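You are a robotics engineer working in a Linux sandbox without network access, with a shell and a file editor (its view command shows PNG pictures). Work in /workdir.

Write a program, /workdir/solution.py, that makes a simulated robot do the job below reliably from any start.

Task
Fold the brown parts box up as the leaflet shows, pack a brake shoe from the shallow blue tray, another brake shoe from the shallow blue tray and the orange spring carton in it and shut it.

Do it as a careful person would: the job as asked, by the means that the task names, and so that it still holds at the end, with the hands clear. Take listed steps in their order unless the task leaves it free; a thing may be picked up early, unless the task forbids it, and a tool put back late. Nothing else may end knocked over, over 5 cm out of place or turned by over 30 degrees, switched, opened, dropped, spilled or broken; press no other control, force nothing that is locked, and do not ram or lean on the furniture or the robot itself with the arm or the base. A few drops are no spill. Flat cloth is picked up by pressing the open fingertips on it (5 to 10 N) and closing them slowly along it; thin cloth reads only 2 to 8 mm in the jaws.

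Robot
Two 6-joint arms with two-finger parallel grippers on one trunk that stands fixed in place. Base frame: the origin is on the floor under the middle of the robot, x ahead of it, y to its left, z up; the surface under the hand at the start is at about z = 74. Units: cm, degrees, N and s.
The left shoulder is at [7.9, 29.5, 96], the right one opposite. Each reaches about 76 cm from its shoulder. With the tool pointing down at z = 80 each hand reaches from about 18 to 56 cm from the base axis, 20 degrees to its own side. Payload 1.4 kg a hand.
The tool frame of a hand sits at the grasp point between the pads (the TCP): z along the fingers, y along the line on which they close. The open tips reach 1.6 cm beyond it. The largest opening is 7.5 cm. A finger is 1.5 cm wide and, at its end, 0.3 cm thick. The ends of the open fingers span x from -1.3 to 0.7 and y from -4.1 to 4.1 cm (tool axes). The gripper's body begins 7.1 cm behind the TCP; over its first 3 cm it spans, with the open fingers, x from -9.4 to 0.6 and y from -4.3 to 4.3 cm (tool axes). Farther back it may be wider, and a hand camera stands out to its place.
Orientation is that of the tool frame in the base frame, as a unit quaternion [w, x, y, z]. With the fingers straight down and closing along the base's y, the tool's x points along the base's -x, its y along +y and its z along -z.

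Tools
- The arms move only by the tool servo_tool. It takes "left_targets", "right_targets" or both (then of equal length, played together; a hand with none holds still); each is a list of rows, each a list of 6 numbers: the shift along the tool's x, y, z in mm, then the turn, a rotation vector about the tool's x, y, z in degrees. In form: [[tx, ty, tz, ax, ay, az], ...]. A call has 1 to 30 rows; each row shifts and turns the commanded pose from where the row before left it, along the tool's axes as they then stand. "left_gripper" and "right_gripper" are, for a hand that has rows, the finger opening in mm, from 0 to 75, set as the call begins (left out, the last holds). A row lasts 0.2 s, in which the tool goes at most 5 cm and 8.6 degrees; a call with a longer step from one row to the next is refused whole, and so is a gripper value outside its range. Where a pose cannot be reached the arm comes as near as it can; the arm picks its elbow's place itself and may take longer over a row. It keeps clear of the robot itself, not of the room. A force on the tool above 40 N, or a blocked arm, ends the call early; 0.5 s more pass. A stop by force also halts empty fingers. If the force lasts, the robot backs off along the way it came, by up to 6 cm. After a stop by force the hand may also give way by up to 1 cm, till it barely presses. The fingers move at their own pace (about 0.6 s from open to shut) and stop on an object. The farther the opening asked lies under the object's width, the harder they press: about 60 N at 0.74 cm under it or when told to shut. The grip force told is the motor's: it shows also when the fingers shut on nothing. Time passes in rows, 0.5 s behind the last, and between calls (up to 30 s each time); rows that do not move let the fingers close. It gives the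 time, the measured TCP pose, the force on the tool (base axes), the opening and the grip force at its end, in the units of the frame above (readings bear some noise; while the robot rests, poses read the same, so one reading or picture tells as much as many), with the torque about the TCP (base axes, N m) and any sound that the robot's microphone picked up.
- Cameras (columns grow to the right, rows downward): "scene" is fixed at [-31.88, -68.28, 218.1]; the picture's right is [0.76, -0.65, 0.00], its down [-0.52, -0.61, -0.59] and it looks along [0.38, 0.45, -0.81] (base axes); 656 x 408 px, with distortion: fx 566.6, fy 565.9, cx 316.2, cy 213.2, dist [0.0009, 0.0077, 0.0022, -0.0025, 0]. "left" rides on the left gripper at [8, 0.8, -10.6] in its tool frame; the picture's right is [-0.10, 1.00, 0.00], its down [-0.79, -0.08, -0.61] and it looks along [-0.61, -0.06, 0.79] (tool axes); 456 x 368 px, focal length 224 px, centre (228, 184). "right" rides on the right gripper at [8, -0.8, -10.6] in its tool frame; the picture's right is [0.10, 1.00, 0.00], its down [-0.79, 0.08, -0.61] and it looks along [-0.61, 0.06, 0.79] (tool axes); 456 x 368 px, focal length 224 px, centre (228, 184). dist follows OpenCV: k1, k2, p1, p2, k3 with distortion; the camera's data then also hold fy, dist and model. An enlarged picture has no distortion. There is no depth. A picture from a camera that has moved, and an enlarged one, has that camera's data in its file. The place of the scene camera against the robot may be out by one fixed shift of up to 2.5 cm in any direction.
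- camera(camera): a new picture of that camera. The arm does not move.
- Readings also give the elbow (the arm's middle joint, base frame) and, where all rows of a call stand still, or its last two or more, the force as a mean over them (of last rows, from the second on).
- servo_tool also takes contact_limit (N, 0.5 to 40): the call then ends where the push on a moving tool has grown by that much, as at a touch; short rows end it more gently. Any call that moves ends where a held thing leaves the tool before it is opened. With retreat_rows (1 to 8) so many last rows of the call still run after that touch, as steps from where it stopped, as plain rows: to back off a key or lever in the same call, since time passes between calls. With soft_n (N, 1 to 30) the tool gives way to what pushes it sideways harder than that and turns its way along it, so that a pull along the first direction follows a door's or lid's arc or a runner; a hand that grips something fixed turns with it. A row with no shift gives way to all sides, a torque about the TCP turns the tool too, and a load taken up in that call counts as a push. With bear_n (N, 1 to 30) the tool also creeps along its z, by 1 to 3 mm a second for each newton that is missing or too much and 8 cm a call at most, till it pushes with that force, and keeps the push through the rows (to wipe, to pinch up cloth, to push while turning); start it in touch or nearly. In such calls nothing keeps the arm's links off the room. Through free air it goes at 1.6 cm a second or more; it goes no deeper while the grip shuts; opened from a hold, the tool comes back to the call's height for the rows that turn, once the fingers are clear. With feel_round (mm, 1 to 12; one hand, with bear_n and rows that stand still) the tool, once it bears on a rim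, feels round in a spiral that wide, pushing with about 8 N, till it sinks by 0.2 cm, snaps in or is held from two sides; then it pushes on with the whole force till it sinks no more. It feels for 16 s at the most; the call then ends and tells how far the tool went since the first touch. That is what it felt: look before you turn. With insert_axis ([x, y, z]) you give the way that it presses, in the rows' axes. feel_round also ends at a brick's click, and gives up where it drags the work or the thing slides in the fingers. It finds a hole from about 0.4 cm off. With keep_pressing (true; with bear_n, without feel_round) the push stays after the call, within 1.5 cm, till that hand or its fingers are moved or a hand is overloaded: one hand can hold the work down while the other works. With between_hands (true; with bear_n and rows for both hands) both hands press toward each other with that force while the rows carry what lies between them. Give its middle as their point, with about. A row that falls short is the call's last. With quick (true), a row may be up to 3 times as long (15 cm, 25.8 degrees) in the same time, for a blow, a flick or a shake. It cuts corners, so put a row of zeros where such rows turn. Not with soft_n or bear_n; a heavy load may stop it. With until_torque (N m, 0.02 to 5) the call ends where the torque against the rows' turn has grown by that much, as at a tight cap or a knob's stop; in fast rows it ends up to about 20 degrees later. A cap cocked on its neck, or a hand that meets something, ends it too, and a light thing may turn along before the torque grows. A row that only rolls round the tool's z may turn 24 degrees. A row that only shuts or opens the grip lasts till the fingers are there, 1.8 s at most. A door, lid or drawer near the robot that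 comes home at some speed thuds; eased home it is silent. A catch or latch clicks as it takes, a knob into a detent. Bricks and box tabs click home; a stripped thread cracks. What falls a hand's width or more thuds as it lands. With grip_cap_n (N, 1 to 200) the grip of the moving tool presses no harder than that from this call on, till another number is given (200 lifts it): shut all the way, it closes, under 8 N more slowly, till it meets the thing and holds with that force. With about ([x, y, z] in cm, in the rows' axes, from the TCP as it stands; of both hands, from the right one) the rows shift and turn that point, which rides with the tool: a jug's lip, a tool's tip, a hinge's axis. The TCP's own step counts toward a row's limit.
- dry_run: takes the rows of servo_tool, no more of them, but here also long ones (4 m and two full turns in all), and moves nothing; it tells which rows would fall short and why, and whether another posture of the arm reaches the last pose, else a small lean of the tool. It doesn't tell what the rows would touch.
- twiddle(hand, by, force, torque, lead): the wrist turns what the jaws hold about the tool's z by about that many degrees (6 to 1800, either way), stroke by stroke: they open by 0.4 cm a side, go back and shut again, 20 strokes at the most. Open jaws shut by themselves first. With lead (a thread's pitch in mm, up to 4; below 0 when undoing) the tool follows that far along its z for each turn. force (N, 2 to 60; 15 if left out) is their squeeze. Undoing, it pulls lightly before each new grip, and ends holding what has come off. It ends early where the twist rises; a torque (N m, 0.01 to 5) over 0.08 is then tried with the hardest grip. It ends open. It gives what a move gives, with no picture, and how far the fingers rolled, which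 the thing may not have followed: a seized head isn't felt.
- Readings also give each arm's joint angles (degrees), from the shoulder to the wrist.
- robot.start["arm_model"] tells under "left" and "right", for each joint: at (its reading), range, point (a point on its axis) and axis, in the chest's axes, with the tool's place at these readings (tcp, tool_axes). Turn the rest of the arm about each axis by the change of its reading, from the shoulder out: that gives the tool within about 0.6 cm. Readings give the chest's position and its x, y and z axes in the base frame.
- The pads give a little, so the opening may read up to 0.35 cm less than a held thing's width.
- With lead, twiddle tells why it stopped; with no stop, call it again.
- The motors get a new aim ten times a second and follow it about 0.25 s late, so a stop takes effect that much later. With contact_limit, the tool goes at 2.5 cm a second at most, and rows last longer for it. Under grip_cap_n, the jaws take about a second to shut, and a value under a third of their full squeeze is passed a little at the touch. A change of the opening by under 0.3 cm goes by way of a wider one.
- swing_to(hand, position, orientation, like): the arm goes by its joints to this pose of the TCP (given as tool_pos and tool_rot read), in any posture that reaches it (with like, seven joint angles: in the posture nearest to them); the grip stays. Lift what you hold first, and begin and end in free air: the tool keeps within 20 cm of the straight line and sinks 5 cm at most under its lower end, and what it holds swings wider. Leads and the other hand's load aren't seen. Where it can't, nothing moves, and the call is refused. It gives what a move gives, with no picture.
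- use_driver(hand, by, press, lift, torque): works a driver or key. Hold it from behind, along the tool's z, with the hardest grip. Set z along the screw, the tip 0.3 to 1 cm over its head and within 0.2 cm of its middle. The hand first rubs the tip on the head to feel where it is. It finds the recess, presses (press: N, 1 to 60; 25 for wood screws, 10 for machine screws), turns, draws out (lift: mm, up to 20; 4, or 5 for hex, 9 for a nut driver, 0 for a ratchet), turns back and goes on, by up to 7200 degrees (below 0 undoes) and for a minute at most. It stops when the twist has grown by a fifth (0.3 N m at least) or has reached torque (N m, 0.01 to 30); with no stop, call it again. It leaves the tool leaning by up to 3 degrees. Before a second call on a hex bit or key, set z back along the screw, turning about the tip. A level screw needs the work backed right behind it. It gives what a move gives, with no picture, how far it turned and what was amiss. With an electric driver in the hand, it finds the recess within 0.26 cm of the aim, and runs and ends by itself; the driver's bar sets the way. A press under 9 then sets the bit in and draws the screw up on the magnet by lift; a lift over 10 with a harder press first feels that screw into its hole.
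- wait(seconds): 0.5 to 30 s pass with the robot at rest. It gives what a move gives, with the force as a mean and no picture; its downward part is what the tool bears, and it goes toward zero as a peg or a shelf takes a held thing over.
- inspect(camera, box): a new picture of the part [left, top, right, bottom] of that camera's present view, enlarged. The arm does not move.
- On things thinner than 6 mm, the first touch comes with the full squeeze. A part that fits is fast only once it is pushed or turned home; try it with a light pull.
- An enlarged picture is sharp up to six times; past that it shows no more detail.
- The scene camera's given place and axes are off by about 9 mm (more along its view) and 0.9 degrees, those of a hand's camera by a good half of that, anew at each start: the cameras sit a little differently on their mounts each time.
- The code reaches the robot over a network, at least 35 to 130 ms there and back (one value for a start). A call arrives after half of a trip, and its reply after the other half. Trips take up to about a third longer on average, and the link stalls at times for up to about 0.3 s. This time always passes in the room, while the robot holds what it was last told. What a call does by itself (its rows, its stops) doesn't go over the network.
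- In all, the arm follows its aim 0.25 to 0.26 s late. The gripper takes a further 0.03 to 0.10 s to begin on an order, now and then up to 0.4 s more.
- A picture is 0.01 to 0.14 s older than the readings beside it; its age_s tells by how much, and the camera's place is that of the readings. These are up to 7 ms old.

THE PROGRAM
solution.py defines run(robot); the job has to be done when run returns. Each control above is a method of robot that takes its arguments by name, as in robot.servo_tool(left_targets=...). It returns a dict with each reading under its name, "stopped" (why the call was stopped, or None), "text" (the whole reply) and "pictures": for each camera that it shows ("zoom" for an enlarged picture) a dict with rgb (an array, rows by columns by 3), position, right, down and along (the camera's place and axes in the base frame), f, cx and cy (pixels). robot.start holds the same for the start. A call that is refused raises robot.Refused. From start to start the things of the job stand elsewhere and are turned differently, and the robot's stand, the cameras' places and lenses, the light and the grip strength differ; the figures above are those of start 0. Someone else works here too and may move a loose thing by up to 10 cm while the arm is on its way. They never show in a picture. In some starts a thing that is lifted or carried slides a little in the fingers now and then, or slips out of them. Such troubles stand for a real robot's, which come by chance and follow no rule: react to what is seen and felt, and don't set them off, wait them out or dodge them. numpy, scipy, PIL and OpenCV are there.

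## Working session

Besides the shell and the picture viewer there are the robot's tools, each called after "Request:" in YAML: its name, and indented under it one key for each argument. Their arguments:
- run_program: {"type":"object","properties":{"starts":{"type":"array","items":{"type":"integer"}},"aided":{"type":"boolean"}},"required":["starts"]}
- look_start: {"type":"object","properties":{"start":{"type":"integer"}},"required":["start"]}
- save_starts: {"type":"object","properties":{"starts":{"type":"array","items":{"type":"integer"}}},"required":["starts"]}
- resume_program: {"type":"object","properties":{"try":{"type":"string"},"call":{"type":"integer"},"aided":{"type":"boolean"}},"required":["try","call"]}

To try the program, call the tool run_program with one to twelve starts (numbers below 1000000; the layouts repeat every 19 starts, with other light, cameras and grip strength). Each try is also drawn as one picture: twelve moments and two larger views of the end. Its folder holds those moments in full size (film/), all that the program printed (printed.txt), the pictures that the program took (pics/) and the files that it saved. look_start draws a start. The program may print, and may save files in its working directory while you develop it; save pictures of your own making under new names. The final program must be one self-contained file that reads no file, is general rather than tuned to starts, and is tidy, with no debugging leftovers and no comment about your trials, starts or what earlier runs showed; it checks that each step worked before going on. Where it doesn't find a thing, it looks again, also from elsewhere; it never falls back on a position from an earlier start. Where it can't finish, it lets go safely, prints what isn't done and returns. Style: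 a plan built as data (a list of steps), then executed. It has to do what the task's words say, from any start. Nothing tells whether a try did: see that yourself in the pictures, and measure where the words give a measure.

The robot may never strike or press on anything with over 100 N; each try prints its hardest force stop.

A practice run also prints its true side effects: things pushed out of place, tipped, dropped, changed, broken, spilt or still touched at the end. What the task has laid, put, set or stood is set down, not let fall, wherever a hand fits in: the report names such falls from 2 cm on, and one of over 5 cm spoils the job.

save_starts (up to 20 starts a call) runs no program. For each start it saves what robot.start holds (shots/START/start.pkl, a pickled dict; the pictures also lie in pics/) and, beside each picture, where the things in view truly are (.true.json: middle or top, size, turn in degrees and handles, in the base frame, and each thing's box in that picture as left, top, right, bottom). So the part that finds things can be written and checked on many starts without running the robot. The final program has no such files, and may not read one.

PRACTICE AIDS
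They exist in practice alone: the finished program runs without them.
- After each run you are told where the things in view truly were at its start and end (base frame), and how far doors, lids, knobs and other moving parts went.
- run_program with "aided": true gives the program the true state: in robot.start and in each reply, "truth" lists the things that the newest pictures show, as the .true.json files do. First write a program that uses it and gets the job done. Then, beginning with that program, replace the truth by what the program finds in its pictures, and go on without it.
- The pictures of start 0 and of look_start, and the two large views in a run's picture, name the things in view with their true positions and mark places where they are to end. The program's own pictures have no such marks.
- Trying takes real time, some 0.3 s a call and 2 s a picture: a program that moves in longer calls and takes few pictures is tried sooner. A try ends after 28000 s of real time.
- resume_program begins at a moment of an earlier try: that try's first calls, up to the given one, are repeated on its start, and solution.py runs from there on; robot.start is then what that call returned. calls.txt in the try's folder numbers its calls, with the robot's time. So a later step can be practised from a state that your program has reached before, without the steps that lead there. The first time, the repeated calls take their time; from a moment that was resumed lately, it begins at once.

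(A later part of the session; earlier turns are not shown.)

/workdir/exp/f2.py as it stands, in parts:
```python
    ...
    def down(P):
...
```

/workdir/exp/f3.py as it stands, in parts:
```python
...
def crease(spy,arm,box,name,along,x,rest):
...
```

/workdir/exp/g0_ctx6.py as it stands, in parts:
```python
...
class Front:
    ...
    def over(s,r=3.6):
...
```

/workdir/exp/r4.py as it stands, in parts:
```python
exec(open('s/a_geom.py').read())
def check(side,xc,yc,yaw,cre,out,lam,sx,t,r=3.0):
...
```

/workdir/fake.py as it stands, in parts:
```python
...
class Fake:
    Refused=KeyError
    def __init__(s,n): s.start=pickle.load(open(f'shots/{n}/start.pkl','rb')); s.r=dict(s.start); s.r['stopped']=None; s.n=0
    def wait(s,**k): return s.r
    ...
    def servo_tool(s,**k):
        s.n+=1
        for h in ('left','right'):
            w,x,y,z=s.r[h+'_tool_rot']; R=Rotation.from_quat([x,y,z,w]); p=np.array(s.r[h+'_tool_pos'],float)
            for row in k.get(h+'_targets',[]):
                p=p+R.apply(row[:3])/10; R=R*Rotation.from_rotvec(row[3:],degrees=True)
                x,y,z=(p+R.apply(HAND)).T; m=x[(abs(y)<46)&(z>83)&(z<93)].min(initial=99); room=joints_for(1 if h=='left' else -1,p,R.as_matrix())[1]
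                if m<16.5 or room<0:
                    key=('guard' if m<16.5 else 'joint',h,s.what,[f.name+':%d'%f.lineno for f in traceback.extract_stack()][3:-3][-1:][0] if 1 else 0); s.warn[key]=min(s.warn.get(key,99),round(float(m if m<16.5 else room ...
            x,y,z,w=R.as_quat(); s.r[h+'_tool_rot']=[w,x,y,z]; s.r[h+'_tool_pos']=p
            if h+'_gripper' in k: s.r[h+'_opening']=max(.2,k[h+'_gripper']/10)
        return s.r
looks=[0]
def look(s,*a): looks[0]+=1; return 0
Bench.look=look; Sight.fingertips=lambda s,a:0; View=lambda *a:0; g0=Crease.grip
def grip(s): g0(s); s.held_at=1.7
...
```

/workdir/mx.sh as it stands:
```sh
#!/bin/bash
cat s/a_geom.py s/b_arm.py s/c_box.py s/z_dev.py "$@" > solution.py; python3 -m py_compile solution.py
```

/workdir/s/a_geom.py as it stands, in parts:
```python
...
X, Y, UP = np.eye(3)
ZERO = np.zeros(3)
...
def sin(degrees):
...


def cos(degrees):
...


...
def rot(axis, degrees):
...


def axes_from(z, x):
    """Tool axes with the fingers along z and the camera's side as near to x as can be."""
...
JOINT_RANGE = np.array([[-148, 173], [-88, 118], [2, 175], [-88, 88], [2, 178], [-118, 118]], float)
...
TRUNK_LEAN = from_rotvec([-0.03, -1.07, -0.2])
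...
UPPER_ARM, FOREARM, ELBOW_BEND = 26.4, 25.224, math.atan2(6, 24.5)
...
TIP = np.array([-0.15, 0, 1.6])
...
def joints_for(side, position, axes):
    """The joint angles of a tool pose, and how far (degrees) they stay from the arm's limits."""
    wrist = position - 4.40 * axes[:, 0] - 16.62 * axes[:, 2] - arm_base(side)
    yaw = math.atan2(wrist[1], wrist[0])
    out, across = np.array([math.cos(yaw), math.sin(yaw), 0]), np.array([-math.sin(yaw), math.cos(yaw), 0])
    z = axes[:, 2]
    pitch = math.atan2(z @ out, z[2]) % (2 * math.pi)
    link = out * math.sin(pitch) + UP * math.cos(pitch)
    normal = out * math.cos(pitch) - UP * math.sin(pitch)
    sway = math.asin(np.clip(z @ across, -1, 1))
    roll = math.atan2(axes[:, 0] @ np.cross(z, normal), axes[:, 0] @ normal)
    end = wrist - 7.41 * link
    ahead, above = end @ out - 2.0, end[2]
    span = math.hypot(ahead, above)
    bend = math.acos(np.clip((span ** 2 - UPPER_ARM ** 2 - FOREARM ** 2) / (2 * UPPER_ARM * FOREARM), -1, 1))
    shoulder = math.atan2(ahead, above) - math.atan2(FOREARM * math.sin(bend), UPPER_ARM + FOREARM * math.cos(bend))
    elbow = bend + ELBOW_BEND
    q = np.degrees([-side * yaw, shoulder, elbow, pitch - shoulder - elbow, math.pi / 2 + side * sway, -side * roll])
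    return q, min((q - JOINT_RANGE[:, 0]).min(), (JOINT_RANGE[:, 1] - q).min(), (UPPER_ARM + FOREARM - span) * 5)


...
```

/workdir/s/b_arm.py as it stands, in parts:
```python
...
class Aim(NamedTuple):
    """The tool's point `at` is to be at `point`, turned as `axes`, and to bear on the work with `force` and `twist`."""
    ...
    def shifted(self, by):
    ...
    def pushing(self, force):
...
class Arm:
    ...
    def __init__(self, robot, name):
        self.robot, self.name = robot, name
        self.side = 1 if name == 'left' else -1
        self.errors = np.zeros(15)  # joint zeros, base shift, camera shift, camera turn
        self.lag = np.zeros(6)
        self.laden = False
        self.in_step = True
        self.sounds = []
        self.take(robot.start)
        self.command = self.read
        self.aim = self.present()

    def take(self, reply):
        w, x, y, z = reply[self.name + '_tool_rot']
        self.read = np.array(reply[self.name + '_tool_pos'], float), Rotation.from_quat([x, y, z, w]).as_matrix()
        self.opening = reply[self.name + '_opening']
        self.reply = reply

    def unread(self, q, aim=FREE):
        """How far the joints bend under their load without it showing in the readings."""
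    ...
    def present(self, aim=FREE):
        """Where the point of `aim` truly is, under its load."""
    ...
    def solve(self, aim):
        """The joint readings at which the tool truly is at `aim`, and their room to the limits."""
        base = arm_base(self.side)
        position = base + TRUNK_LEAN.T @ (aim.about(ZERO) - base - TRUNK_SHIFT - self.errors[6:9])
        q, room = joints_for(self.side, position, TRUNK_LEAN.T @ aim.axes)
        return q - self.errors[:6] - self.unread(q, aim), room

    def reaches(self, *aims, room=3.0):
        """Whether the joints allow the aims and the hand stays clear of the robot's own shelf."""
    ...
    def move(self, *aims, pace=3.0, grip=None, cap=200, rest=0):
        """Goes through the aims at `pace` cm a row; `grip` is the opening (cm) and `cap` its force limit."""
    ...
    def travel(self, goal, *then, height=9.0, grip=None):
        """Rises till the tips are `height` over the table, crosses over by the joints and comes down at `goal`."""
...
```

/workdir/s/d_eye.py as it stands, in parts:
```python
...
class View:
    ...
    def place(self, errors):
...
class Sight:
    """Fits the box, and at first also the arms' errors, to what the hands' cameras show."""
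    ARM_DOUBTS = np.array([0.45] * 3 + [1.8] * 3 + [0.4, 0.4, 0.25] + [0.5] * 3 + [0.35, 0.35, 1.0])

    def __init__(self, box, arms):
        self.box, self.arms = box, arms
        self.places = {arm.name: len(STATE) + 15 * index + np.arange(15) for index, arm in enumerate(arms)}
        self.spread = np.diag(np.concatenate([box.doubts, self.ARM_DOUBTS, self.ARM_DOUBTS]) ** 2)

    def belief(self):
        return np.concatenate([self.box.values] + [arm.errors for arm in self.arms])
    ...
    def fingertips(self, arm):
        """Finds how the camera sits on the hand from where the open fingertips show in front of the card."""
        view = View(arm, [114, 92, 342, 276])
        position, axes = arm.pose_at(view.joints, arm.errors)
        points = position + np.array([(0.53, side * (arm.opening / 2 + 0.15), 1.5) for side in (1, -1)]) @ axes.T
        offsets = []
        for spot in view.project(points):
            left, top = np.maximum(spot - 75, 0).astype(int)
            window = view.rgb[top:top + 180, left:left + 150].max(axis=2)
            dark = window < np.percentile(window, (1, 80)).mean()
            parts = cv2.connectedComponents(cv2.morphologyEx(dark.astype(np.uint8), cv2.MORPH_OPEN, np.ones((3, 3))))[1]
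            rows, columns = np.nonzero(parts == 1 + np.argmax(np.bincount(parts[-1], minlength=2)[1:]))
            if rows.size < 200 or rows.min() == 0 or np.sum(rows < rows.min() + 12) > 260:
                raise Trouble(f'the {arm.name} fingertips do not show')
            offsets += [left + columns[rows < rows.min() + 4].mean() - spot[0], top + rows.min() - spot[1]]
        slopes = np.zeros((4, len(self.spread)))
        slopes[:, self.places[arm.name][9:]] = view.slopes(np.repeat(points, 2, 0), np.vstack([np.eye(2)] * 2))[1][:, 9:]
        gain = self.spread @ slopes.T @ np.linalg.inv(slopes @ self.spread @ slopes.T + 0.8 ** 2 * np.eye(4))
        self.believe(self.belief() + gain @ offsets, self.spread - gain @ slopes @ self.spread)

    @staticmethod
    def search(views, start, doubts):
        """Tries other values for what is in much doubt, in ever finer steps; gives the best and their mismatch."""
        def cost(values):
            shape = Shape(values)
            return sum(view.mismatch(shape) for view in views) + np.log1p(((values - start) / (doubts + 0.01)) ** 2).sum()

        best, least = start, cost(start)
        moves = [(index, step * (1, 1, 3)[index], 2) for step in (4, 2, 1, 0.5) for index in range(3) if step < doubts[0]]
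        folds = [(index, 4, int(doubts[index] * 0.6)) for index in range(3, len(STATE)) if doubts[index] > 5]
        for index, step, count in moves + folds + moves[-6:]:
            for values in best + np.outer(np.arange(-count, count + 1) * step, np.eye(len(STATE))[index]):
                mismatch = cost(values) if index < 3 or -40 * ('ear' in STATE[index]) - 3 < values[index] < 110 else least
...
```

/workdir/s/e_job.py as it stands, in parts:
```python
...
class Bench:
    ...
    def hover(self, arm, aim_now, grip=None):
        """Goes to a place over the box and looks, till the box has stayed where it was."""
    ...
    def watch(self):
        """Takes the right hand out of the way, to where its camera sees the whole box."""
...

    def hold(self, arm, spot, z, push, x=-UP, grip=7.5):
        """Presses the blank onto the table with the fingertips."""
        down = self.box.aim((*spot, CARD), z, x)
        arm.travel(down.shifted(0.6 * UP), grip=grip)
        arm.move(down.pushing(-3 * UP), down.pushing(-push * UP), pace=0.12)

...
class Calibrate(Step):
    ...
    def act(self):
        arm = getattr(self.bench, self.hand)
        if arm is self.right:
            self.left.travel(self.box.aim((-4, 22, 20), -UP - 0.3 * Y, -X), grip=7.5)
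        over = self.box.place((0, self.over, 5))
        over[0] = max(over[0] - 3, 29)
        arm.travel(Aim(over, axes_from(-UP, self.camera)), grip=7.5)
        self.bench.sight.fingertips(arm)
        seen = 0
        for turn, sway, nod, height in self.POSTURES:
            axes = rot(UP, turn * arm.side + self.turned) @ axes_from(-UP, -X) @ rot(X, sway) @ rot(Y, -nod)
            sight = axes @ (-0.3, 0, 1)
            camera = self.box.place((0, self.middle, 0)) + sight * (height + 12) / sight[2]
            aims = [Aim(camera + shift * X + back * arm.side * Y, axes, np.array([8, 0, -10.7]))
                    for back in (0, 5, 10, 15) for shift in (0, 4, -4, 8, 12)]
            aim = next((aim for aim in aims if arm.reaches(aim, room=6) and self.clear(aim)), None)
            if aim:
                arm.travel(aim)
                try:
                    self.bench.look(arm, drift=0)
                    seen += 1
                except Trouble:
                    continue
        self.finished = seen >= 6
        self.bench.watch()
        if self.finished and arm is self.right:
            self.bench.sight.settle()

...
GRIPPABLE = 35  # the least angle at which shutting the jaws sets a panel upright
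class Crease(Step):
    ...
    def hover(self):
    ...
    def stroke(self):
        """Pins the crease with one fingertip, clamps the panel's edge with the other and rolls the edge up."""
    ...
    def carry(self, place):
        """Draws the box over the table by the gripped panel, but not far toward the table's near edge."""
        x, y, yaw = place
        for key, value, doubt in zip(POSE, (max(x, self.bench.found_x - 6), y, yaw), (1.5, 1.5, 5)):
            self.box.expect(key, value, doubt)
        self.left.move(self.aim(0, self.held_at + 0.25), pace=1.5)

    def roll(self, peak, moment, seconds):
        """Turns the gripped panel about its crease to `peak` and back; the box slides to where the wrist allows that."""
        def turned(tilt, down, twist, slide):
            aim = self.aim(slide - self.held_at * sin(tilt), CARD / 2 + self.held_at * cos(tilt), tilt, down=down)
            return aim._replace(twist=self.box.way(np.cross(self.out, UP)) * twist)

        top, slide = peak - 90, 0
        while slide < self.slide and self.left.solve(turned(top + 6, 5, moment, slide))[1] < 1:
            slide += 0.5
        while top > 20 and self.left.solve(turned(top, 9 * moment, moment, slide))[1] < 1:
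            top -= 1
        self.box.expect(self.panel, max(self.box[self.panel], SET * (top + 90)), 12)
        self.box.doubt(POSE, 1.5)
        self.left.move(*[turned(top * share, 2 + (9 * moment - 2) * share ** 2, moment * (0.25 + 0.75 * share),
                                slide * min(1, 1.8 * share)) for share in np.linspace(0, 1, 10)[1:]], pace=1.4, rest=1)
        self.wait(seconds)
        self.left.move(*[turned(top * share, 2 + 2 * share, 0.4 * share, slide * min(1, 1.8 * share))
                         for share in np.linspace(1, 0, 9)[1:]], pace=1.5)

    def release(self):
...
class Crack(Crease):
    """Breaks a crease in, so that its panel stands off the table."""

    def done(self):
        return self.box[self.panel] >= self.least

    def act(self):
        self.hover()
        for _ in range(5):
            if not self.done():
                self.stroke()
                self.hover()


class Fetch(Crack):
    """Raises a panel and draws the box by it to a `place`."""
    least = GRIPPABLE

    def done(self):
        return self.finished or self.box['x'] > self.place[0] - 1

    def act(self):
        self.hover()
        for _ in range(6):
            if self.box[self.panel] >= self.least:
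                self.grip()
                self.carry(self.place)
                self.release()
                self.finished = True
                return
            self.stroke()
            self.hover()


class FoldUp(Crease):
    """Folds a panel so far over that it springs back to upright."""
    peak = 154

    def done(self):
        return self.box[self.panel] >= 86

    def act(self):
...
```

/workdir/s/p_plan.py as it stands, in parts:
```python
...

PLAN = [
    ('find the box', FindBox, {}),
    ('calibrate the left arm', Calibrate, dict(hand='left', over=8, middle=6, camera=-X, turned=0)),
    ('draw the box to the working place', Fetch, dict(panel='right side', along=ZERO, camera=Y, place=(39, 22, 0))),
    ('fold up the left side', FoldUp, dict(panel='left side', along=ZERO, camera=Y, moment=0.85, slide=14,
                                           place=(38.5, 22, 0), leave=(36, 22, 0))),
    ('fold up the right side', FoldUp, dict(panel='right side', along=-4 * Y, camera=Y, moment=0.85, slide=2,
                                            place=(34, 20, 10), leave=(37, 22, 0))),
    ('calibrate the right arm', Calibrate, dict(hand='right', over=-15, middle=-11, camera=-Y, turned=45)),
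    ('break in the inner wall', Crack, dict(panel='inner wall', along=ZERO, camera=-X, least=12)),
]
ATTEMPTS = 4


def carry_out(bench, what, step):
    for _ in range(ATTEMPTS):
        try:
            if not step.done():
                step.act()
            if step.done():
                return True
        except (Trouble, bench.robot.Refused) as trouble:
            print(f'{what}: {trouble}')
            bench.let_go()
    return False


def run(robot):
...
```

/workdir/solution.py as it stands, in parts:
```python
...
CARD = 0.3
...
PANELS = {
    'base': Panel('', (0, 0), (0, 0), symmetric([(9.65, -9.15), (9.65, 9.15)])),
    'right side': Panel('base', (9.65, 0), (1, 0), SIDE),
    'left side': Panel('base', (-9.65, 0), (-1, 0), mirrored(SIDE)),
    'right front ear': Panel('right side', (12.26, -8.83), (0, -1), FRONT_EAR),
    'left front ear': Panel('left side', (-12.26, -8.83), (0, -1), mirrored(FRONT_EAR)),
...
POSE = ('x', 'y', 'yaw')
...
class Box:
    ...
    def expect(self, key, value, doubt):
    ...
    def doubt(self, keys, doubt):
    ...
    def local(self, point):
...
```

```bash
cd /workdir && python3 - <<'E'
s=open('s/d_eye.py').read()
s=s.replace("(0.53, side","(0.61, side").replace("[1.8] * 3","[2.2] * 3")
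open('s/d_eye.py','w').write(s)
s=open('s/a_geom.py').read()
s=s.replace("and how far (degrees) they stay from the arm's limits.","and how far (cm) the arm is from being stretched out.")
s=s.replace("return q, min((q - JOINT_RANGE[:, 0]).min(), (JOINT_RANGE[:, 1] - q).min(), (UPPER_ARM + FOREARM - span) * 5)","return q, UPPER_ARM + FOREARM - span")
open('s/a_geom.py','w').write(s)
s=open('s/b_arm.py').read()
s=s.replace('''        q, room = joints_for(self.side, position, TRUNK_LEAN.T @ aim.axes)
        return q - self.errors[:6] - self.unread(q, aim), room''','''        q, slack = joints_for(self.side, position, TRUNK_LEAN.T @ aim.axes)
        q = q - self.errors[:6] - self.unread(q, aim)
        return q, min(*(q - JOINT_RANGE[:, 0]), *(JOINT_RANGE[:, 1] - q), 5 * slack)''')
s=s.replace("self.sounds = []","self.heard = ''").replace("        self.reply = reply\n","        self.heard += reply.get('heard') or ''\n")
open('s/b_arm.py','w').write(s)
s=open('s/e_job.py').read()
s=s.replace("self.left.travel(self.box.aim((-4, 22, 20), -UP - 0.3 * Y, -X), grip=7.5)","self.left.travel(self.box.aim((-2, 24, 16), -UP, -X), grip=7.5)")
s=s.replace('''        over = self.box.place((0, self.over, 5))
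        over[0] = max(over[0] - 3, 29)
        arm.travel(Aim(over, axes_from(-UP, self.camera)), grip=7.5)
        self.bench.sight.fingertips(arm)
''','''        over = self.box.place((0, self.over, 5)) + 3 * self.camera
        self.over += 1.5
        arm.travel(Aim(np.maximum(over, (29, -np.inf, 0)), axes_from(-UP, self.camera)), grip=7)
        self.bench.sight.fingertips(arm)
''')
s=s.replace("                arm.travel(aim)\n","                arm.travel(aim, grip=7.5)\n")
s=s.replace("self.bench.found_x - 6","self.bench.found_x - 8")
s=s.replace('''        self.box.doubt(POSE, 1.5)
        self.left.move(*[turned(top * share, 2 + (9''','''        self.box.doubt(POSE, 1.5)
        for name, panel in PANELS.items():
            if panel.parent == self.panel:
                self.box.expect(name, min(self.box[name], -0.33 * top), 8)
            elif panel.parent == PANELS[self.panel].parent and panel.out[0] == -self.out[0] and self.box[name] > 8:
                self.box.doubt([name], 10)
        self.left.move(*[turned(top * share, 2 + (9''')
i=s.index("class Fetch"); j=s.index("class FoldUp")
s=s[:i]+'''class Fetch(Crack):
    """Draws the box by a panel to a `place`, if a `crease` that is still to be folded lies too near the robot."""

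    def done(self):
        return self.finished or self.box.place((*PANELS[self.crease].crease, 0))[0] > 28.5

    def act(self):
        super().act()
        if super().done():
            self.grip()
            self.carry(self.place)
            self.release()
            self.finished = True


'''+s[j:]
s=s.replace('''    """Breaks a crease in, so that its panel stands off the table."""
''','''    """Breaks a crease in, so that its panel stands off the table."""
    least = GRIPPABLE
''').replace("            if not self.done():\n                self.stroke()","            if self.box[self.panel] < self.least:\n                self.stroke()")
s=s.replace("    def hold(self, arm, spot, z, push, x=-UP, grip=7.5):","    def hold(self, arm, spot, z, push, x=-UP, grip=0.0):")
s=s.replace('''    @staticmethod
    def lift_off(arm, by):
        arm.move(arm.aim.pushing(ZERO), arm.aim.shifted(UP * by))
''','''    @staticmethod
    def lift_off(arm, by):
        if arm.aim.force.any():
            arm.move(arm.aim.pushing(ZERO), arm.aim.shifted(UP * by))
''')
open('s/e_job.py','w').write(s)
s=open('fake.py').read()
s=s.replace("def look(s,*a):","def look(s,*a,**k):").replace("s.r['stopped']=None;","s.r['stopped']=None; s.r['heard']='click';")
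open('fake.py','w').write(s)
E
cat > s/f_two.py <<'E'


# ---------------------------------------------------------------- folding with both hands

class Ear(Step):
    """One hand holds the blank down; the other grips an ear from above and turns it in."""
    peak = 148

    def done(self):
        return self.box[self.panel] >= 78

    def aim(self, angle, height, down=0, side=86):
        u, v = np.sign(PANELS[self.panel].crease)
        standing = rot(Y, u * (90 - side))
        along, up = standing @ (-u * sin(angle), v * cos(angle), 0), standing @ UP
        point = np.array([u * 9.65, v * 8.83, CARD / 2]) + up * height + along * self.radius
        return self.box.aim(point, along * sin(self.tilt) - up * cos(self.tilt), along * u, force=-down * UP)

    def hold(self):
        if self.hand == 'left' and not self.right.aim.force.any():
            self.left.travel(self.box.aim((0, 5, 12), -UP, -X), grip=7.5)
            self.bench.look(self.left)
            self.bench.hold(self.right, (-7.3, -14.2), (0.3, 0.78, -1), 7)
        if self.hand == 'right':
            self.bench.lift_off(self.right, 4)
            self.right.travel(self.box.aim((-5, -28, 12), -UP, -X), grip=7.5)
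            self.bench.look()
            self.bench.hold(self.left, (0, 3.5), (0, -sin(35), -cos(35)), 12, grip=7.5)

    def act(self):
        self.hold()
        arm, aim = getattr(self.bench, self.hand), self.aim
        for _ in range(4):
            start = angle = self.box[self.panel]
            while start < 60 and arm.solve(aim(start, 2.5))[1] < 7:
                start += 2
            grasp = aim(angle, 2.5, side=self.box[PANELS[self.panel].parent])._replace(axes=aim(start, 2.5).axes)
            arm.travel(grasp, height=7.5, grip=3.5 + (start - angle) / 20)
            arm.move(grip=0, rest=1)
            whole = start - angle < 15
            top = self.peak if whole else 2 * start + 22
            end = max(start, top * (0.58 if whole else 0.5))
            self.box.expect(self.panel, end, max(10, (end - angle) / 2))
            self.box.doubt(POSE, 1.5)
            self.box.doubt(['yaw'], 5)
            arm.move(*[aim(turn, 2.5, 2) for turn in np.linspace(start, top, 12)], rest=1)
            self.wait(8 if whole else 0.5)
            arm.move(*[aim(turn, 2.5) for turn in np.linspace(top, end, 6)[1:]])
            arm.move(aim(end, 2.8), aim(end, 7.5), grip=2, pace=1.5)
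            arm.move(aim(end, 11), grip=7.5, rest=1)
            self.bench.look(arm)
            if self.done():
                return


class FrontWall(Step):
    """Rolls the front wall over the ears and presses its tabs into the slots."""
    PINCH = -3 * X

    def done(self):
        return self.box['front wall'] > 84 and self.box['wall top'] + self.box['inner wall'] > 160

    def bend(self):
        return self.box['wall top'] + self.box['inner wall']

    def aim(self, wall, bend, tilt, push=0, finger=0):
        """A fingertip on the outside of the inner wall, which is folded by `bend` against the front wall."""
        def along(angle):
            return np.array([0, -cos(angle), sin(angle)])

        inward = along(wall + bend + 90)
        point = (0, -9.15, CARD / 2) + 5.11 * along(wall) + 0.67 * along(wall + min(12, bend / 2)) + 3.6 * along(wall + bend)
        point, at = (point + self.PINCH, (0.4, finger, 1.6)) if finger else (point, TIP)
        return self.box.aim(point - inward * CARD / 2, (0.42 * bool(finger), sin(tilt), -cos(tilt)), -X, at, inward * push)

    def act(self):
        self.bench.lift_off(self.left, 2)
        self.bench.hover(self.right, lambda: self.box.aim((0, -22, 9), (0, sin(20), -cos(20)), -X - Y), grip=7.5)
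        self.bench.hold(self.left, (0, 3.5), (0, -sin(30), -cos(30)), 16, grip=7.5)
        if self.box['front wall'] < 25:
            self.lift()
        else:
            self.right.travel(self.aim(self.box['front wall'] - 25, self.bend(), 50), height=11, grip=0)
        self.roll_over()
        self.pinch()
        self.seat()

    def lift(self):
        """Slides the shut fingers under the inner wall and raises the front wall with it."""
        arm, bend = self.right, self.bend()
        low = [self.box.aim((0, v, w), (0, sin(48), -cos(48)), -X) for v, w in ((-22, 1.5), (-21, 0.55), (-18.5, 0.55))]
        arm.travel(low[0], grip=0)
        arm.move(*low[1:], pace=0.8)
        self.box.expect('front wall', 44, 20)
        self.box.doubt(['inner wall', 'left front ear', 'right front ear'], 6)
        arm.move(*[self.aim(wall, bend + 5 + wall / 5, 50, 3 + (wall > 30)) for wall in (5, *range(15, 91, 15))], pace=1.1)
        arm.move(self.aim(70, bend + 12, 50, 2), self.aim(45, bend, 50), self.aim(25, bend, 50), pace=1.5)

    def roll_over(self):
        """Pushes the inner wall over and down with the leading one of the open fingers."""
        arm, wall, bend = self.right, self.box['front wall'], self.bend() + 2
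        aim = functools.partial(self.aim, finger=2.35)
        arm.move(aim(wall - 14, bend, 40))
        arm.move(grip=4.5)
        self.box.expect('inner wall', 60, 20)
        arm.move(aim(wall, bend, 40), aim((wall + 92) / 2, bend + 10, 35, 2.5), aim(92, min(bend + 20, 90), 30, 4),
                 aim(92, np.clip(bend + 20, 65, 90), 25, 7), pace=1)
        arm.move(aim(92, 90, 20, 9), pace=1)
        arm.move(aim(92, 120, 12).pushing(-10 * UP), pace=1)

    def pinch(self):
        """Squeezes the two walls together, first at their top and then low down."""
        def astride(inward, height, down=0):
            return self.box.aim(self.PINCH + (0, inward - 9.15, height), (0.65, 0, -1), -X, (0.4, 0, 1.6), -down * UP)

        arm = self.right
        arm.move(grip=0, rest=2)
        arm.move(astride(0.3, self.box.local(arm.present().point)[2]), pace=1)
        arm.move(grip=2.6)
        arm.move(astride(1.1, 1.3, 6), pace=1)
        arm.move(astride(0.3, 1.3), pace=1)
        for name, angle in (('front wall', 52), ('wall top', 35), ('inner wall', 70)):
            self.box.expect(name, angle, 15)
        arm.move(grip=0, rest=2)
        self.wait(5)

    def seat(self):
        """The left hand presses on the wall's top while the right one works the tabs over the slots."""
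        def on_top(height, push=0):
            return self.box.aim((6, -8.55, height), (0, -0.25, -1), Y - X, force=-push * UP)

        left, right = self.left, self.right
        self.bench.lift_off(left, 1)
        left.move(grip=0)
        left.move(left.aim.shifted(self.box.way((2, 0, 2))), on_top(8).shifted(self.box.way((-3, 12, 0))), on_top(7))
        left.move(on_top(6.2), pace=0.5)
        left.move(on_top(5.7, 3), pace=0.12)
        right.heard = ''
        for push, opening in ((18, 2.0), (26, 2.0), (26, 3.6), (26, 3.6), (29, 3.6), (29, 3.6)):
            left.move(on_top(5.5, push), pace=0.5, rest=2)
            right.move(grip=opening, rest=1)
            if 'click' in right.heard:
                for name, angle in (('front wall', 90), ('wall top', 84), ('inner wall', 96)):
                    self.box.expect(name, angle, 3)
                break
            right.move(grip=0, cap=20, rest=2)
        for name in ('left side', 'right side', 'left front ear', 'right front ear'):
            self.box.expect(name, 89, 3)
        right.move(grip=3.6)
        self.bench.lift_off(left, 3)
        right.move(right.aim.shifted(UP * 7))
        right.move(right.aim.shifted(self.box.way((0, -12, 3))))
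        left.travel(self.box.aim((0, 8, 14), -UP, -X), grip=7.5)
        self.bench.watch()
        self.bench.look()


def on_lid(wall, lid, along, flap=0, beyond=0):
    """A point on the outside of the lid, or `beyond` its end on the flap, and the way into the card there."""
    def way(angle):
        return np.array([0, cos(angle), sin(angle)])

    inward = way(wall + lid + flap + 90)
    point = (0, 9.15, CARD / 2) + 5.11 * way(wall) + along * way(wall + lid) + beyond * way(wall + lid + flap)
    return point - inward * CARD / 2, inward


def behind_lid(box, wall, lid, along, tilt, push=0):
    point, inward = on_lid(wall, lid, along)
    return box.aim(point + X, (1.3 * sin(tilt) ** 2, -0.9 * sin(tilt), -cos(tilt)), (-1, 0, -0.4), (0.55, 0, 1.6), inward * push)


def go_behind_lid(arm, box):
    """Takes the shut hand over the raised lid and down behind it."""
    top = on_lid(box['back wall'], box['lid'], 24)[0]
    goal = behind_lid(box, box['back wall'], box['lid'] - 8, 15, 64)
    beyond = goal.shifted(box.way((0, top[1] + 2 - box.local(goal.point)[1], 2)))
    arm.move(box.aim(top + 5 * Y, (0.5, -0.3, -1), -X), beyond, goal, grip=0)


class RaiseLid(Crack):
    """Lifts the lid and back wall by the flap while the right hand holds the box, and breaks in the lid's crease."""

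    def done(self):
        return self.box['back wall'] > 38

    def act(self):
        if self.box['back wall'] < 12:
            self.lift()
        else:
            self.hold()
        left, aim = self.left, functools.partial(behind_lid, self.box)
        go_behind_lid(left, self.box)
        left.move(aim(self.box['back wall'], 0, 15, 64), aim(70, 0, 15, 64, 1), aim(90, 0, 15, 64, 1.5), pace=1.5)
        self.box.expect('back wall', 46, 8)
        self.box.expect('lid', 5, 6)
        left.move(aim(90, 14, 15, 57, 2.5), pace=1.2)
        left.move(aim(90, 3, 15, 60), aim(70, 3, 15, 64), aim(40, 3, 15, 66), pace=2)
        self.right.move(self.right.aim.pushing(ZERO), self.right.aim.shifted(-12 * self.right.aim.axes[:, 2]))
        self.bench.watch()
        self.bench.look(self.right)

    def hold(self):
        self.bench.hold(self.right, (0, 1), (0.3, sin(34), -cos(34)), 10, -X)

    def lift(self):
        def flap(wall, push=0.0):
            tilt = max(0, wall - 38)
            point, inward = on_lid(wall, 0, 17.32, 90 + tilt - wall, self.held_at)
            return self.box.aim(point + inward * CARD / 2 + self.along, self.lean + (0, sin(tilt), -cos(tilt)), -X,
                                force=push * on_lid(wall, 0, 0)[1])

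        self.lean = ZERO
        super().act()
        if self.box[self.panel] < 45:
            self.grip()
            self.release()
            self.hover()
        self.lean = 0.35 * X
        self.grip()
        self.carry(self.place)
        self.box.expect(self.panel, 90, 3)
        self.bench.look(self.right)
        self.box.expect(self.panel, 51, 6)
        self.hold()
        self.box.expect('back wall', 32, 15)
        self.left.move(flap(10, 1.5), flap(20, 1.5), pace=1.2)
        self.left.move(*[flap(wall, 1.2) for wall in range(30, 91, 10)], pace=2)
        self.wait(4)
        self.left.move(*[flap(wall) for wall in range(80, 49, -10)], pace=2)
        self.left.move(grip=3)
        self.left.move(self.left.aim.shifted(UP * 5))


class Shut(Step):
    """The left hand pushes the lid over; the right one steers the flap inside the front wall and presses the lid home."""

    def done(self):
        return self.box['back wall'] > 82 and self.box['back wall'] + self.box['lid'] > 176

    def backstop(self, v, height, push=0.0):
        return self.box.aim((0, v, height), (0, -sin(35), -cos(35)), Y, force=-push * Y)

    def on_flap(self, lid, flap, beyond, force=ZERO):
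        return self.box.aim(on_lid(90, lid, 17.32, flap, beyond)[0], (0.3, sin(45), -cos(45)), -X, (0.5, -1.7, 1.6), force)

    def on_top(self, lid, finger, push=0.0):
        return self.box.aim(on_lid(90, lid, 14.9)[0], (0.3, sin(24), -cos(24)), -X, (0.5, finger, 1.6), -push * UP)

    def act(self):
        self.lower()
        self.tuck()
        self.press()

    def lower(self):
        aim = functools.partial(behind_lid, self.box)
        self.right.travel(*[self.box.aim((0, v, 3.5), (0.3, sin(55), -cos(55)), -X) for v in (-11, -9.5)], grip=0)
        self.left.move(aim(self.box['back wall'], self.box['lid'], 14, 62), aim(90, self.box['lid'], 10, 56, 1.5), pace=1.5)
        self.box.expect('back wall', 52, 8)
        self.box.expect('lid', 35, 15)
        self.left.move(*[aim(90, lid, 9 + lid / 20, 64 - lid / 2, 2.5) for lid in (30, 46, 58, 66)], pace=1)

    def tuck(self):
        def behind(arm):
            return self.box.way(Y) @ (arm.aim.point - arm.present(arm.aim).point)

        left, right, flap = self.left, self.right, self.box['lid flap']
        right.move(*[right.aim.shifted(self.box.way((0, -4, rise))) for rise in (1, 11)])
        right.move(self.on_flap(67, flap - 30, 3.2), self.on_flap(67, flap, 2.2), pace=1.5, grip=3.4)
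        right.move(self.on_flap(68, flap + 4, 2.2, (0, 0.6, -1)))
        left.move(left.aim.shifted(3 * UP), self.backstop(11.5, 10), self.backstop(11.5, 3), grip=7)
        left.move(self.backstop(9.9, 3), pace=1)
        left.move(self.backstop(9.85, 3, 1.5))
        right.move(self.on_flap(69, 78, 2.2, (0, 1.5, -0.7)), pace=0.6)
        for push in np.arange(2.5, 8, 0.6):
            left.move(self.backstop(9.85, 3, push - 0.7))
            right.move(self.on_flap(70, 102, 2.2, (0, push, -0.3 - 0.22 * push)), pace=0.6)
            if behind(right) - behind(left) < 0.2:
                break
        right.move(self.on_flap(76, 102, 2.6, (0, push, -2)), self.on_flap(81, 100, 2.7, (0, push, -3)), pace=0.5)
        left.move(self.backstop(9.85, 3, push / 2))
        right.move(right.aim.pushing(-3 * UP), pace=1)
        left.move(self.backstop(10.2, 3))

    def press(self):
        left, right = self.left, self.right
        right.move(self.on_top(81, 1.7, 3), pace=1)
        right.move(self.on_top(81, 2.7, 3), grip=5.4)
        right.move(self.on_top(90, 2.7, 4), pace=0.4)
        right.move(self.on_top(90, 2.7, 10))
        right.move(self.on_top(90, 2.7), self.on_top(60, 2.7))
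        for name, angle in (('back wall', 88), ('lid', 93), ('lid flap', 86)):
            self.box.expect(name, angle, 6)
        left.move(self.backstop(12, 3), self.backstop(16, 16))
        self.bench.watch()
        self.wait(5)
        self.bench.look()
E
python3 - <<'E'
s=open('/workdir/s/p_plan.py').read()
i=s.index("PLAN = ["); j=s.index("ATTEMPTS")
s=s[:i]+'''PLAN = [
    ('find the box', FindBox, {}),
    ('calibrate the left arm', Calibrate, dict(hand='left', over=8, middle=6, camera=-X, turned=0)),
    ('draw the box clear of the robot', Fetch,
     dict(panel='right side', along=ZERO, camera=Y, crease='left side', place=(38.5, 22, 0))),
    ('fold up the left side', FoldUp,
     dict(panel='left side', along=ZERO, camera=Y, moment=0.85, slide=14, place=(38, 22, 0), leave=(36, 22, 0))),
    ('fold up the right side', FoldUp,
     dict(panel='right side', along=-4 * Y, camera=Y, moment=0.85, slide=2, place=(34, 20, 10), leave=(36.5, 22, 0))),
    ('calibrate the right arm', Calibrate, dict(hand='right', over=-13, middle=-11, camera=-Y, turned=45)),
    ('break in the inner wall', Crack, dict(panel='inner wall', along=ZERO, camera=-X, least=13)),
    ('turn in the right back ear', Ear, dict(panel='right back ear', hand='left', radius=4.6, tilt=0)),
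    ('turn in the left back ear', Ear, dict(panel='left back ear', hand='left', radius=3.2, tilt=0)),
    ('turn in the right front ear', Ear, dict(panel='right front ear', hand='left', radius=4.6, tilt=0)),
    ('turn in the left front ear', Ear, dict(panel='left front ear', hand='right', radius=3.8, tilt=15)),
    ('roll the front wall over and lock its tabs', FrontWall, {}),
    ('draw the lid clear of the robot', Fetch,
     dict(panel='right side', along=ZERO, camera=Y, crease='left lid wing', place=(37.5, 20, -3))),
    ('fold up the left wing', FoldUp,
     dict(panel='left lid wing', along=Y, camera=-Y, peak=156, moment=0.5, slide=14, place=(38, 20, 0), leave=(35, 20, 0))),
    ('fold up the right wing', FoldUp,
     dict(panel='right lid wing', along=Y, camera=-Y, peak=156, moment=0.5, slide=2, place=(34, 20, -8), leave=(36, 19, 0))),
    ('break in the flap', Crack, dict(panel='lid flap', along=-3 * X, camera=-X)),
    ('raise the back wall and lid', RaiseLid, dict(panel='lid flap', along=ZERO, camera=-X, place=(33, 14, -4))),
    ('shut the lid', Shut, {}),
]
'''+s[j:]
open('/workdir/s/p_plan.py','w').write(s)
E
python3 fake.py "[0,11,14]" | cut -c1-630;  tail -8 runs/077_start12/solution.py | cut -c1-250
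```

```text
def main(robot):
    spy,L,R,box=dev(robot,12); look(spy,box)
    c=Crease(spy,L,box,'lid flap',0*X,-X,-X,54); c.lean=.35*X; c.take(); c.carry(33,15,-4)
    hold(R,box,(0,1),(0.3,sin(34),-cos(34)),10,x=-X,o=0)
    D=Lid(spy,L,R,box); D.lift(c.r); D.crack(); R.move(R.aim.pushing(ZERO),R.aim.shifted(-R.aim.axes[:,2]*12)); look(spy,box,('scene','left','right'))
    spy.say('CHECKPOINT')
    D.lower(); look(spy,box,('scene','right'))
    if box['lid']>60: D.tuck()Traceback (most recent call last):
  File "/workdir/fake.py", line 36, in <module>
    go()
    ~~^^
  File "/workdir/fake.py", line 35, in go
    if not step.done(): step.act()
                        ~~~~~~~~^^
  File "/workdir/s/f_two.py", line 39, in act
    arm.move(grip=0, rest=1)
    ~~~~~~~~^^^^^^^^^^^^^^^^
  File "/workdir/s/b_arm.py", line 111, in move
    halt = self.play(poses, grip, cap)
  File "/workdir/s/b_arm.py", line 147, in play
    reply = self.robot.servo_tool(**{self.name + '_targets': rows[first:first + 30]}, **options)
  File "/workdir/fake.py", line 17, in servo_tool
    key=('guard' if m<16.5 else 'joint',h,s.what,[f.name+':%d'%f.lineno for f in traceback.extract_stack()][3:-3][-1:][0] if 1 else 0); s.warn[key]=min(s.warn.get(key,99),round(float(m if m<16.5 else room),1))
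                                                 ~~~~~~~~~~~~~~~~~~~~~~~~~~~~~~~~~~~~~~~~~~~~~~~~~~~~~~~~~~~~~~~~~~~~~^^^
IndexError: list index out of range
```

```bash
cd /workdir && python3 - <<'E'
s=open('fake.py').read()
s=s.replace("[f.name+':%d'%f.lineno for f in traceback.extract_stack()][3:-3][-1:][0] if 1 else 0","[f.name+':%d'%f.lineno for f in traceback.extract_stack() if re.search('/[e-p]_',f.filename)][-1]")
s=s.replace("room=joints_for(1 if h=='left' else -1,p,R.as_matrix())[1]","q,sl=joints_for(1 if h=='left' else -1,p,R.as_matrix()); room=min(*(q-JOINT_RANGE[:,0]),*(JOINT_RANGE[:,1]-q),5*sl)")
open('fake.py','w').write(s)
E
python3 fake.py "[0,11,14]" | cut -c1-830
```

```text
0 360 10 8 {('guard', 'right', 'turn in the left front ear', 'act:38'): 12.9, ('guard', 'right', 'turn in the left front ear', 'act:39'): 12.9, ('guard', 'right', 'turn in the left front ear', 'act:46'): 14.7, ('guard', 'right', 'turn in the left front ear', 'act:48'): 14.9, ('guard', 'right', 'turn in the left front ear', 'act:49'): 14.9, ('guard', 'right', 'turn in the left front ear', 'act:50'): 16.2, ('guard', 'right', 'roll the front wall over and lock its tabs', 'hover:28'): 16.2, ('guard', 'right', 'roll the front wall over and lock its tabs', 'roll_over:108'): 16.5, ('guard', 'right', 'roll the front wall over and lock its tabs', 'roll_over:109'): 16.4, ('guard', 'right', 'roll the front wall over and lock its tabs', 'pinch:117'): 16.4, ('guard', 'right', 'roll the front wall over and lock its tabs', 'pinch:118
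11 354 10 9 {('guard', 'right', 'turn in the left front ear', 'act:38'): 13.6, ('guard', 'right', 'turn in the left front ear', 'act:39'): 13.6, ('guard', 'right', 'turn in the left front ear', 'act:46'): 15.4, ('guard', 'right', 'turn in the left front ear', 'act:48'): 15.6, ('guard', 'right', 'turn in the left front ear', 'act:49'): 15.6, ('guard', 'left', 'fold up the left wing', 'roll:225'): 16.0}
14 360 10 8 {('guard', 'right', 'turn in the left front ear', 'act:38'): 12.9, ('guard', 'right', 'turn in the left front ear', 'act:39'): 12.9, ('guard', 'right', 'turn in the left front ear', 'act:46'): 14.7, ('guard', 'right', 'turn in the left front ear', 'act:48'): 14.9, ('guard', 'right', 'turn in the left front ear', 'act:49'): 14.9, ('guard', 'right', 'turn in the left front ear', 'act:50'): 16.2, ('guard', 'right', 'roll the front wall over and lock its tabs', 'hover:28'): 16.2, ('guard', 'right', 'roll the front wall over and lock its tabs', 'roll_over:108'): 16.5, ('guard', 'right', 'roll the front wall over and lock its tabs', 'roll_over:109'): 16.4, ('guard', 'right', 'roll the front wall over and lock its tabs', 'pinch:117'): 16.4, ('guard', 'right', 'roll the front wall over and lock its tabs', 'pinch:11
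```

```bash
cd /workdir && grep -E "look" runs/084_start9/log.txt | cut -c1-60 | sed -n '15,16p;21,22p;25,26p'; python3 - <<'E'
s=open('s/f_two.py').read()
s=s.replace('''            grasp = aim(angle, 2.5, side=self.box[PANELS[self.panel].parent])._replace(axes=aim(start, 2.5).axes)
            arm.travel(grasp, height=7.5, grip=3.5 + (start - angle) / 20)
            arm.move(grip=0, rest=1)
            whole = start - angle < 15
            top = self.peak if whole else 2 * start + 22
''','''            whole = start - angle < 15
            top = self.peak if whole else 2 * start + 22
            for self.tilt in (0, 4, -4, 8, -8, 12, -12, 16, 0):
                grasp = aim(angle, 2.5, side=self.box[PANELS[self.panel].parent])._replace(axes=aim(start, 2.5).axes)
                if arm.reaches(grasp, *[aim(turn, height) for turn in (start, top) for height in (1.5, 7.5)]):
                    break
            arm.travel(grasp, height=7.5, grip=3.5 + (start - angle) / 20)
            arm.move(grip=0, rest=1)
''').replace("            start = angle = self.box[self.panel]\n","            self.tilt = 0\n            start = angle = self.box[self.panel]\n").replace("    peak = 148\n","    peak, tilt = 148, 0\n")
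open('s/f_two.py','w').write(s)
E
sed -i -E 's/, tilt=(0|15)\)/)/; s/leave=\(36.5, 22, 0\)/leave=(37, 21, 0)/' s/p_plan.py; python3 fake.py "[0,11]" | cut -c1-830; python3 - <<'E'
import cv2,glob
f=sorted(glob.glob('/workdir/runs/084_start9/pics/*scene.png')); a=cv2.imread(f[0]); b=cv2.imread(f[-1])
import numpy as np
c=cv2.resize(cv2.imread('/workdir/shots/0/pics/000_right.png')[0:204,150:310],None,fx=2,fy=2,interpolation=cv2.INTER_CUBIC)
cv2.imwrite('/tmp/m.png',np.hstack([a[:,100:560],b[:,100:560],c]))
E
```

```text
[57]   look [32.  25.9 11.3] e[-1.4  0.1 -0.4] RS=37 q1.00,0
[65]   look [36.7 22.3 -0. ] e[-1.4  0.  -0.2] RS=49 q1.00,0
[116]   look [36.8 22.  -0. ] e[-1.5  0.1 -0.3] LS=63 q1.00,
[128]   look [36.2 22.  -0.3] e[-1.4 -0.  -0.3] RS=43(+11) L
[155]   look [36.7 21.9  0.1] e[-1.3  0.2 -0.2] RS=89 rfe=1(
0 360 10 8 {('guard', 'left', 'fold up the left wing', 'roll:225'): 16.0, ('guard', 'right', 'raise the back wall and lid', 'act:203'): 13.9, ('guard', 'right', 'raise the back wall and lid', 'watch:37'): 13.9, ('guard', 'right', 'shut the lid', 'press:294'): 15.9}
11 354 10 9 {('guard', 'left', 'fold up the left wing', 'roll:225'): 16.0}
```

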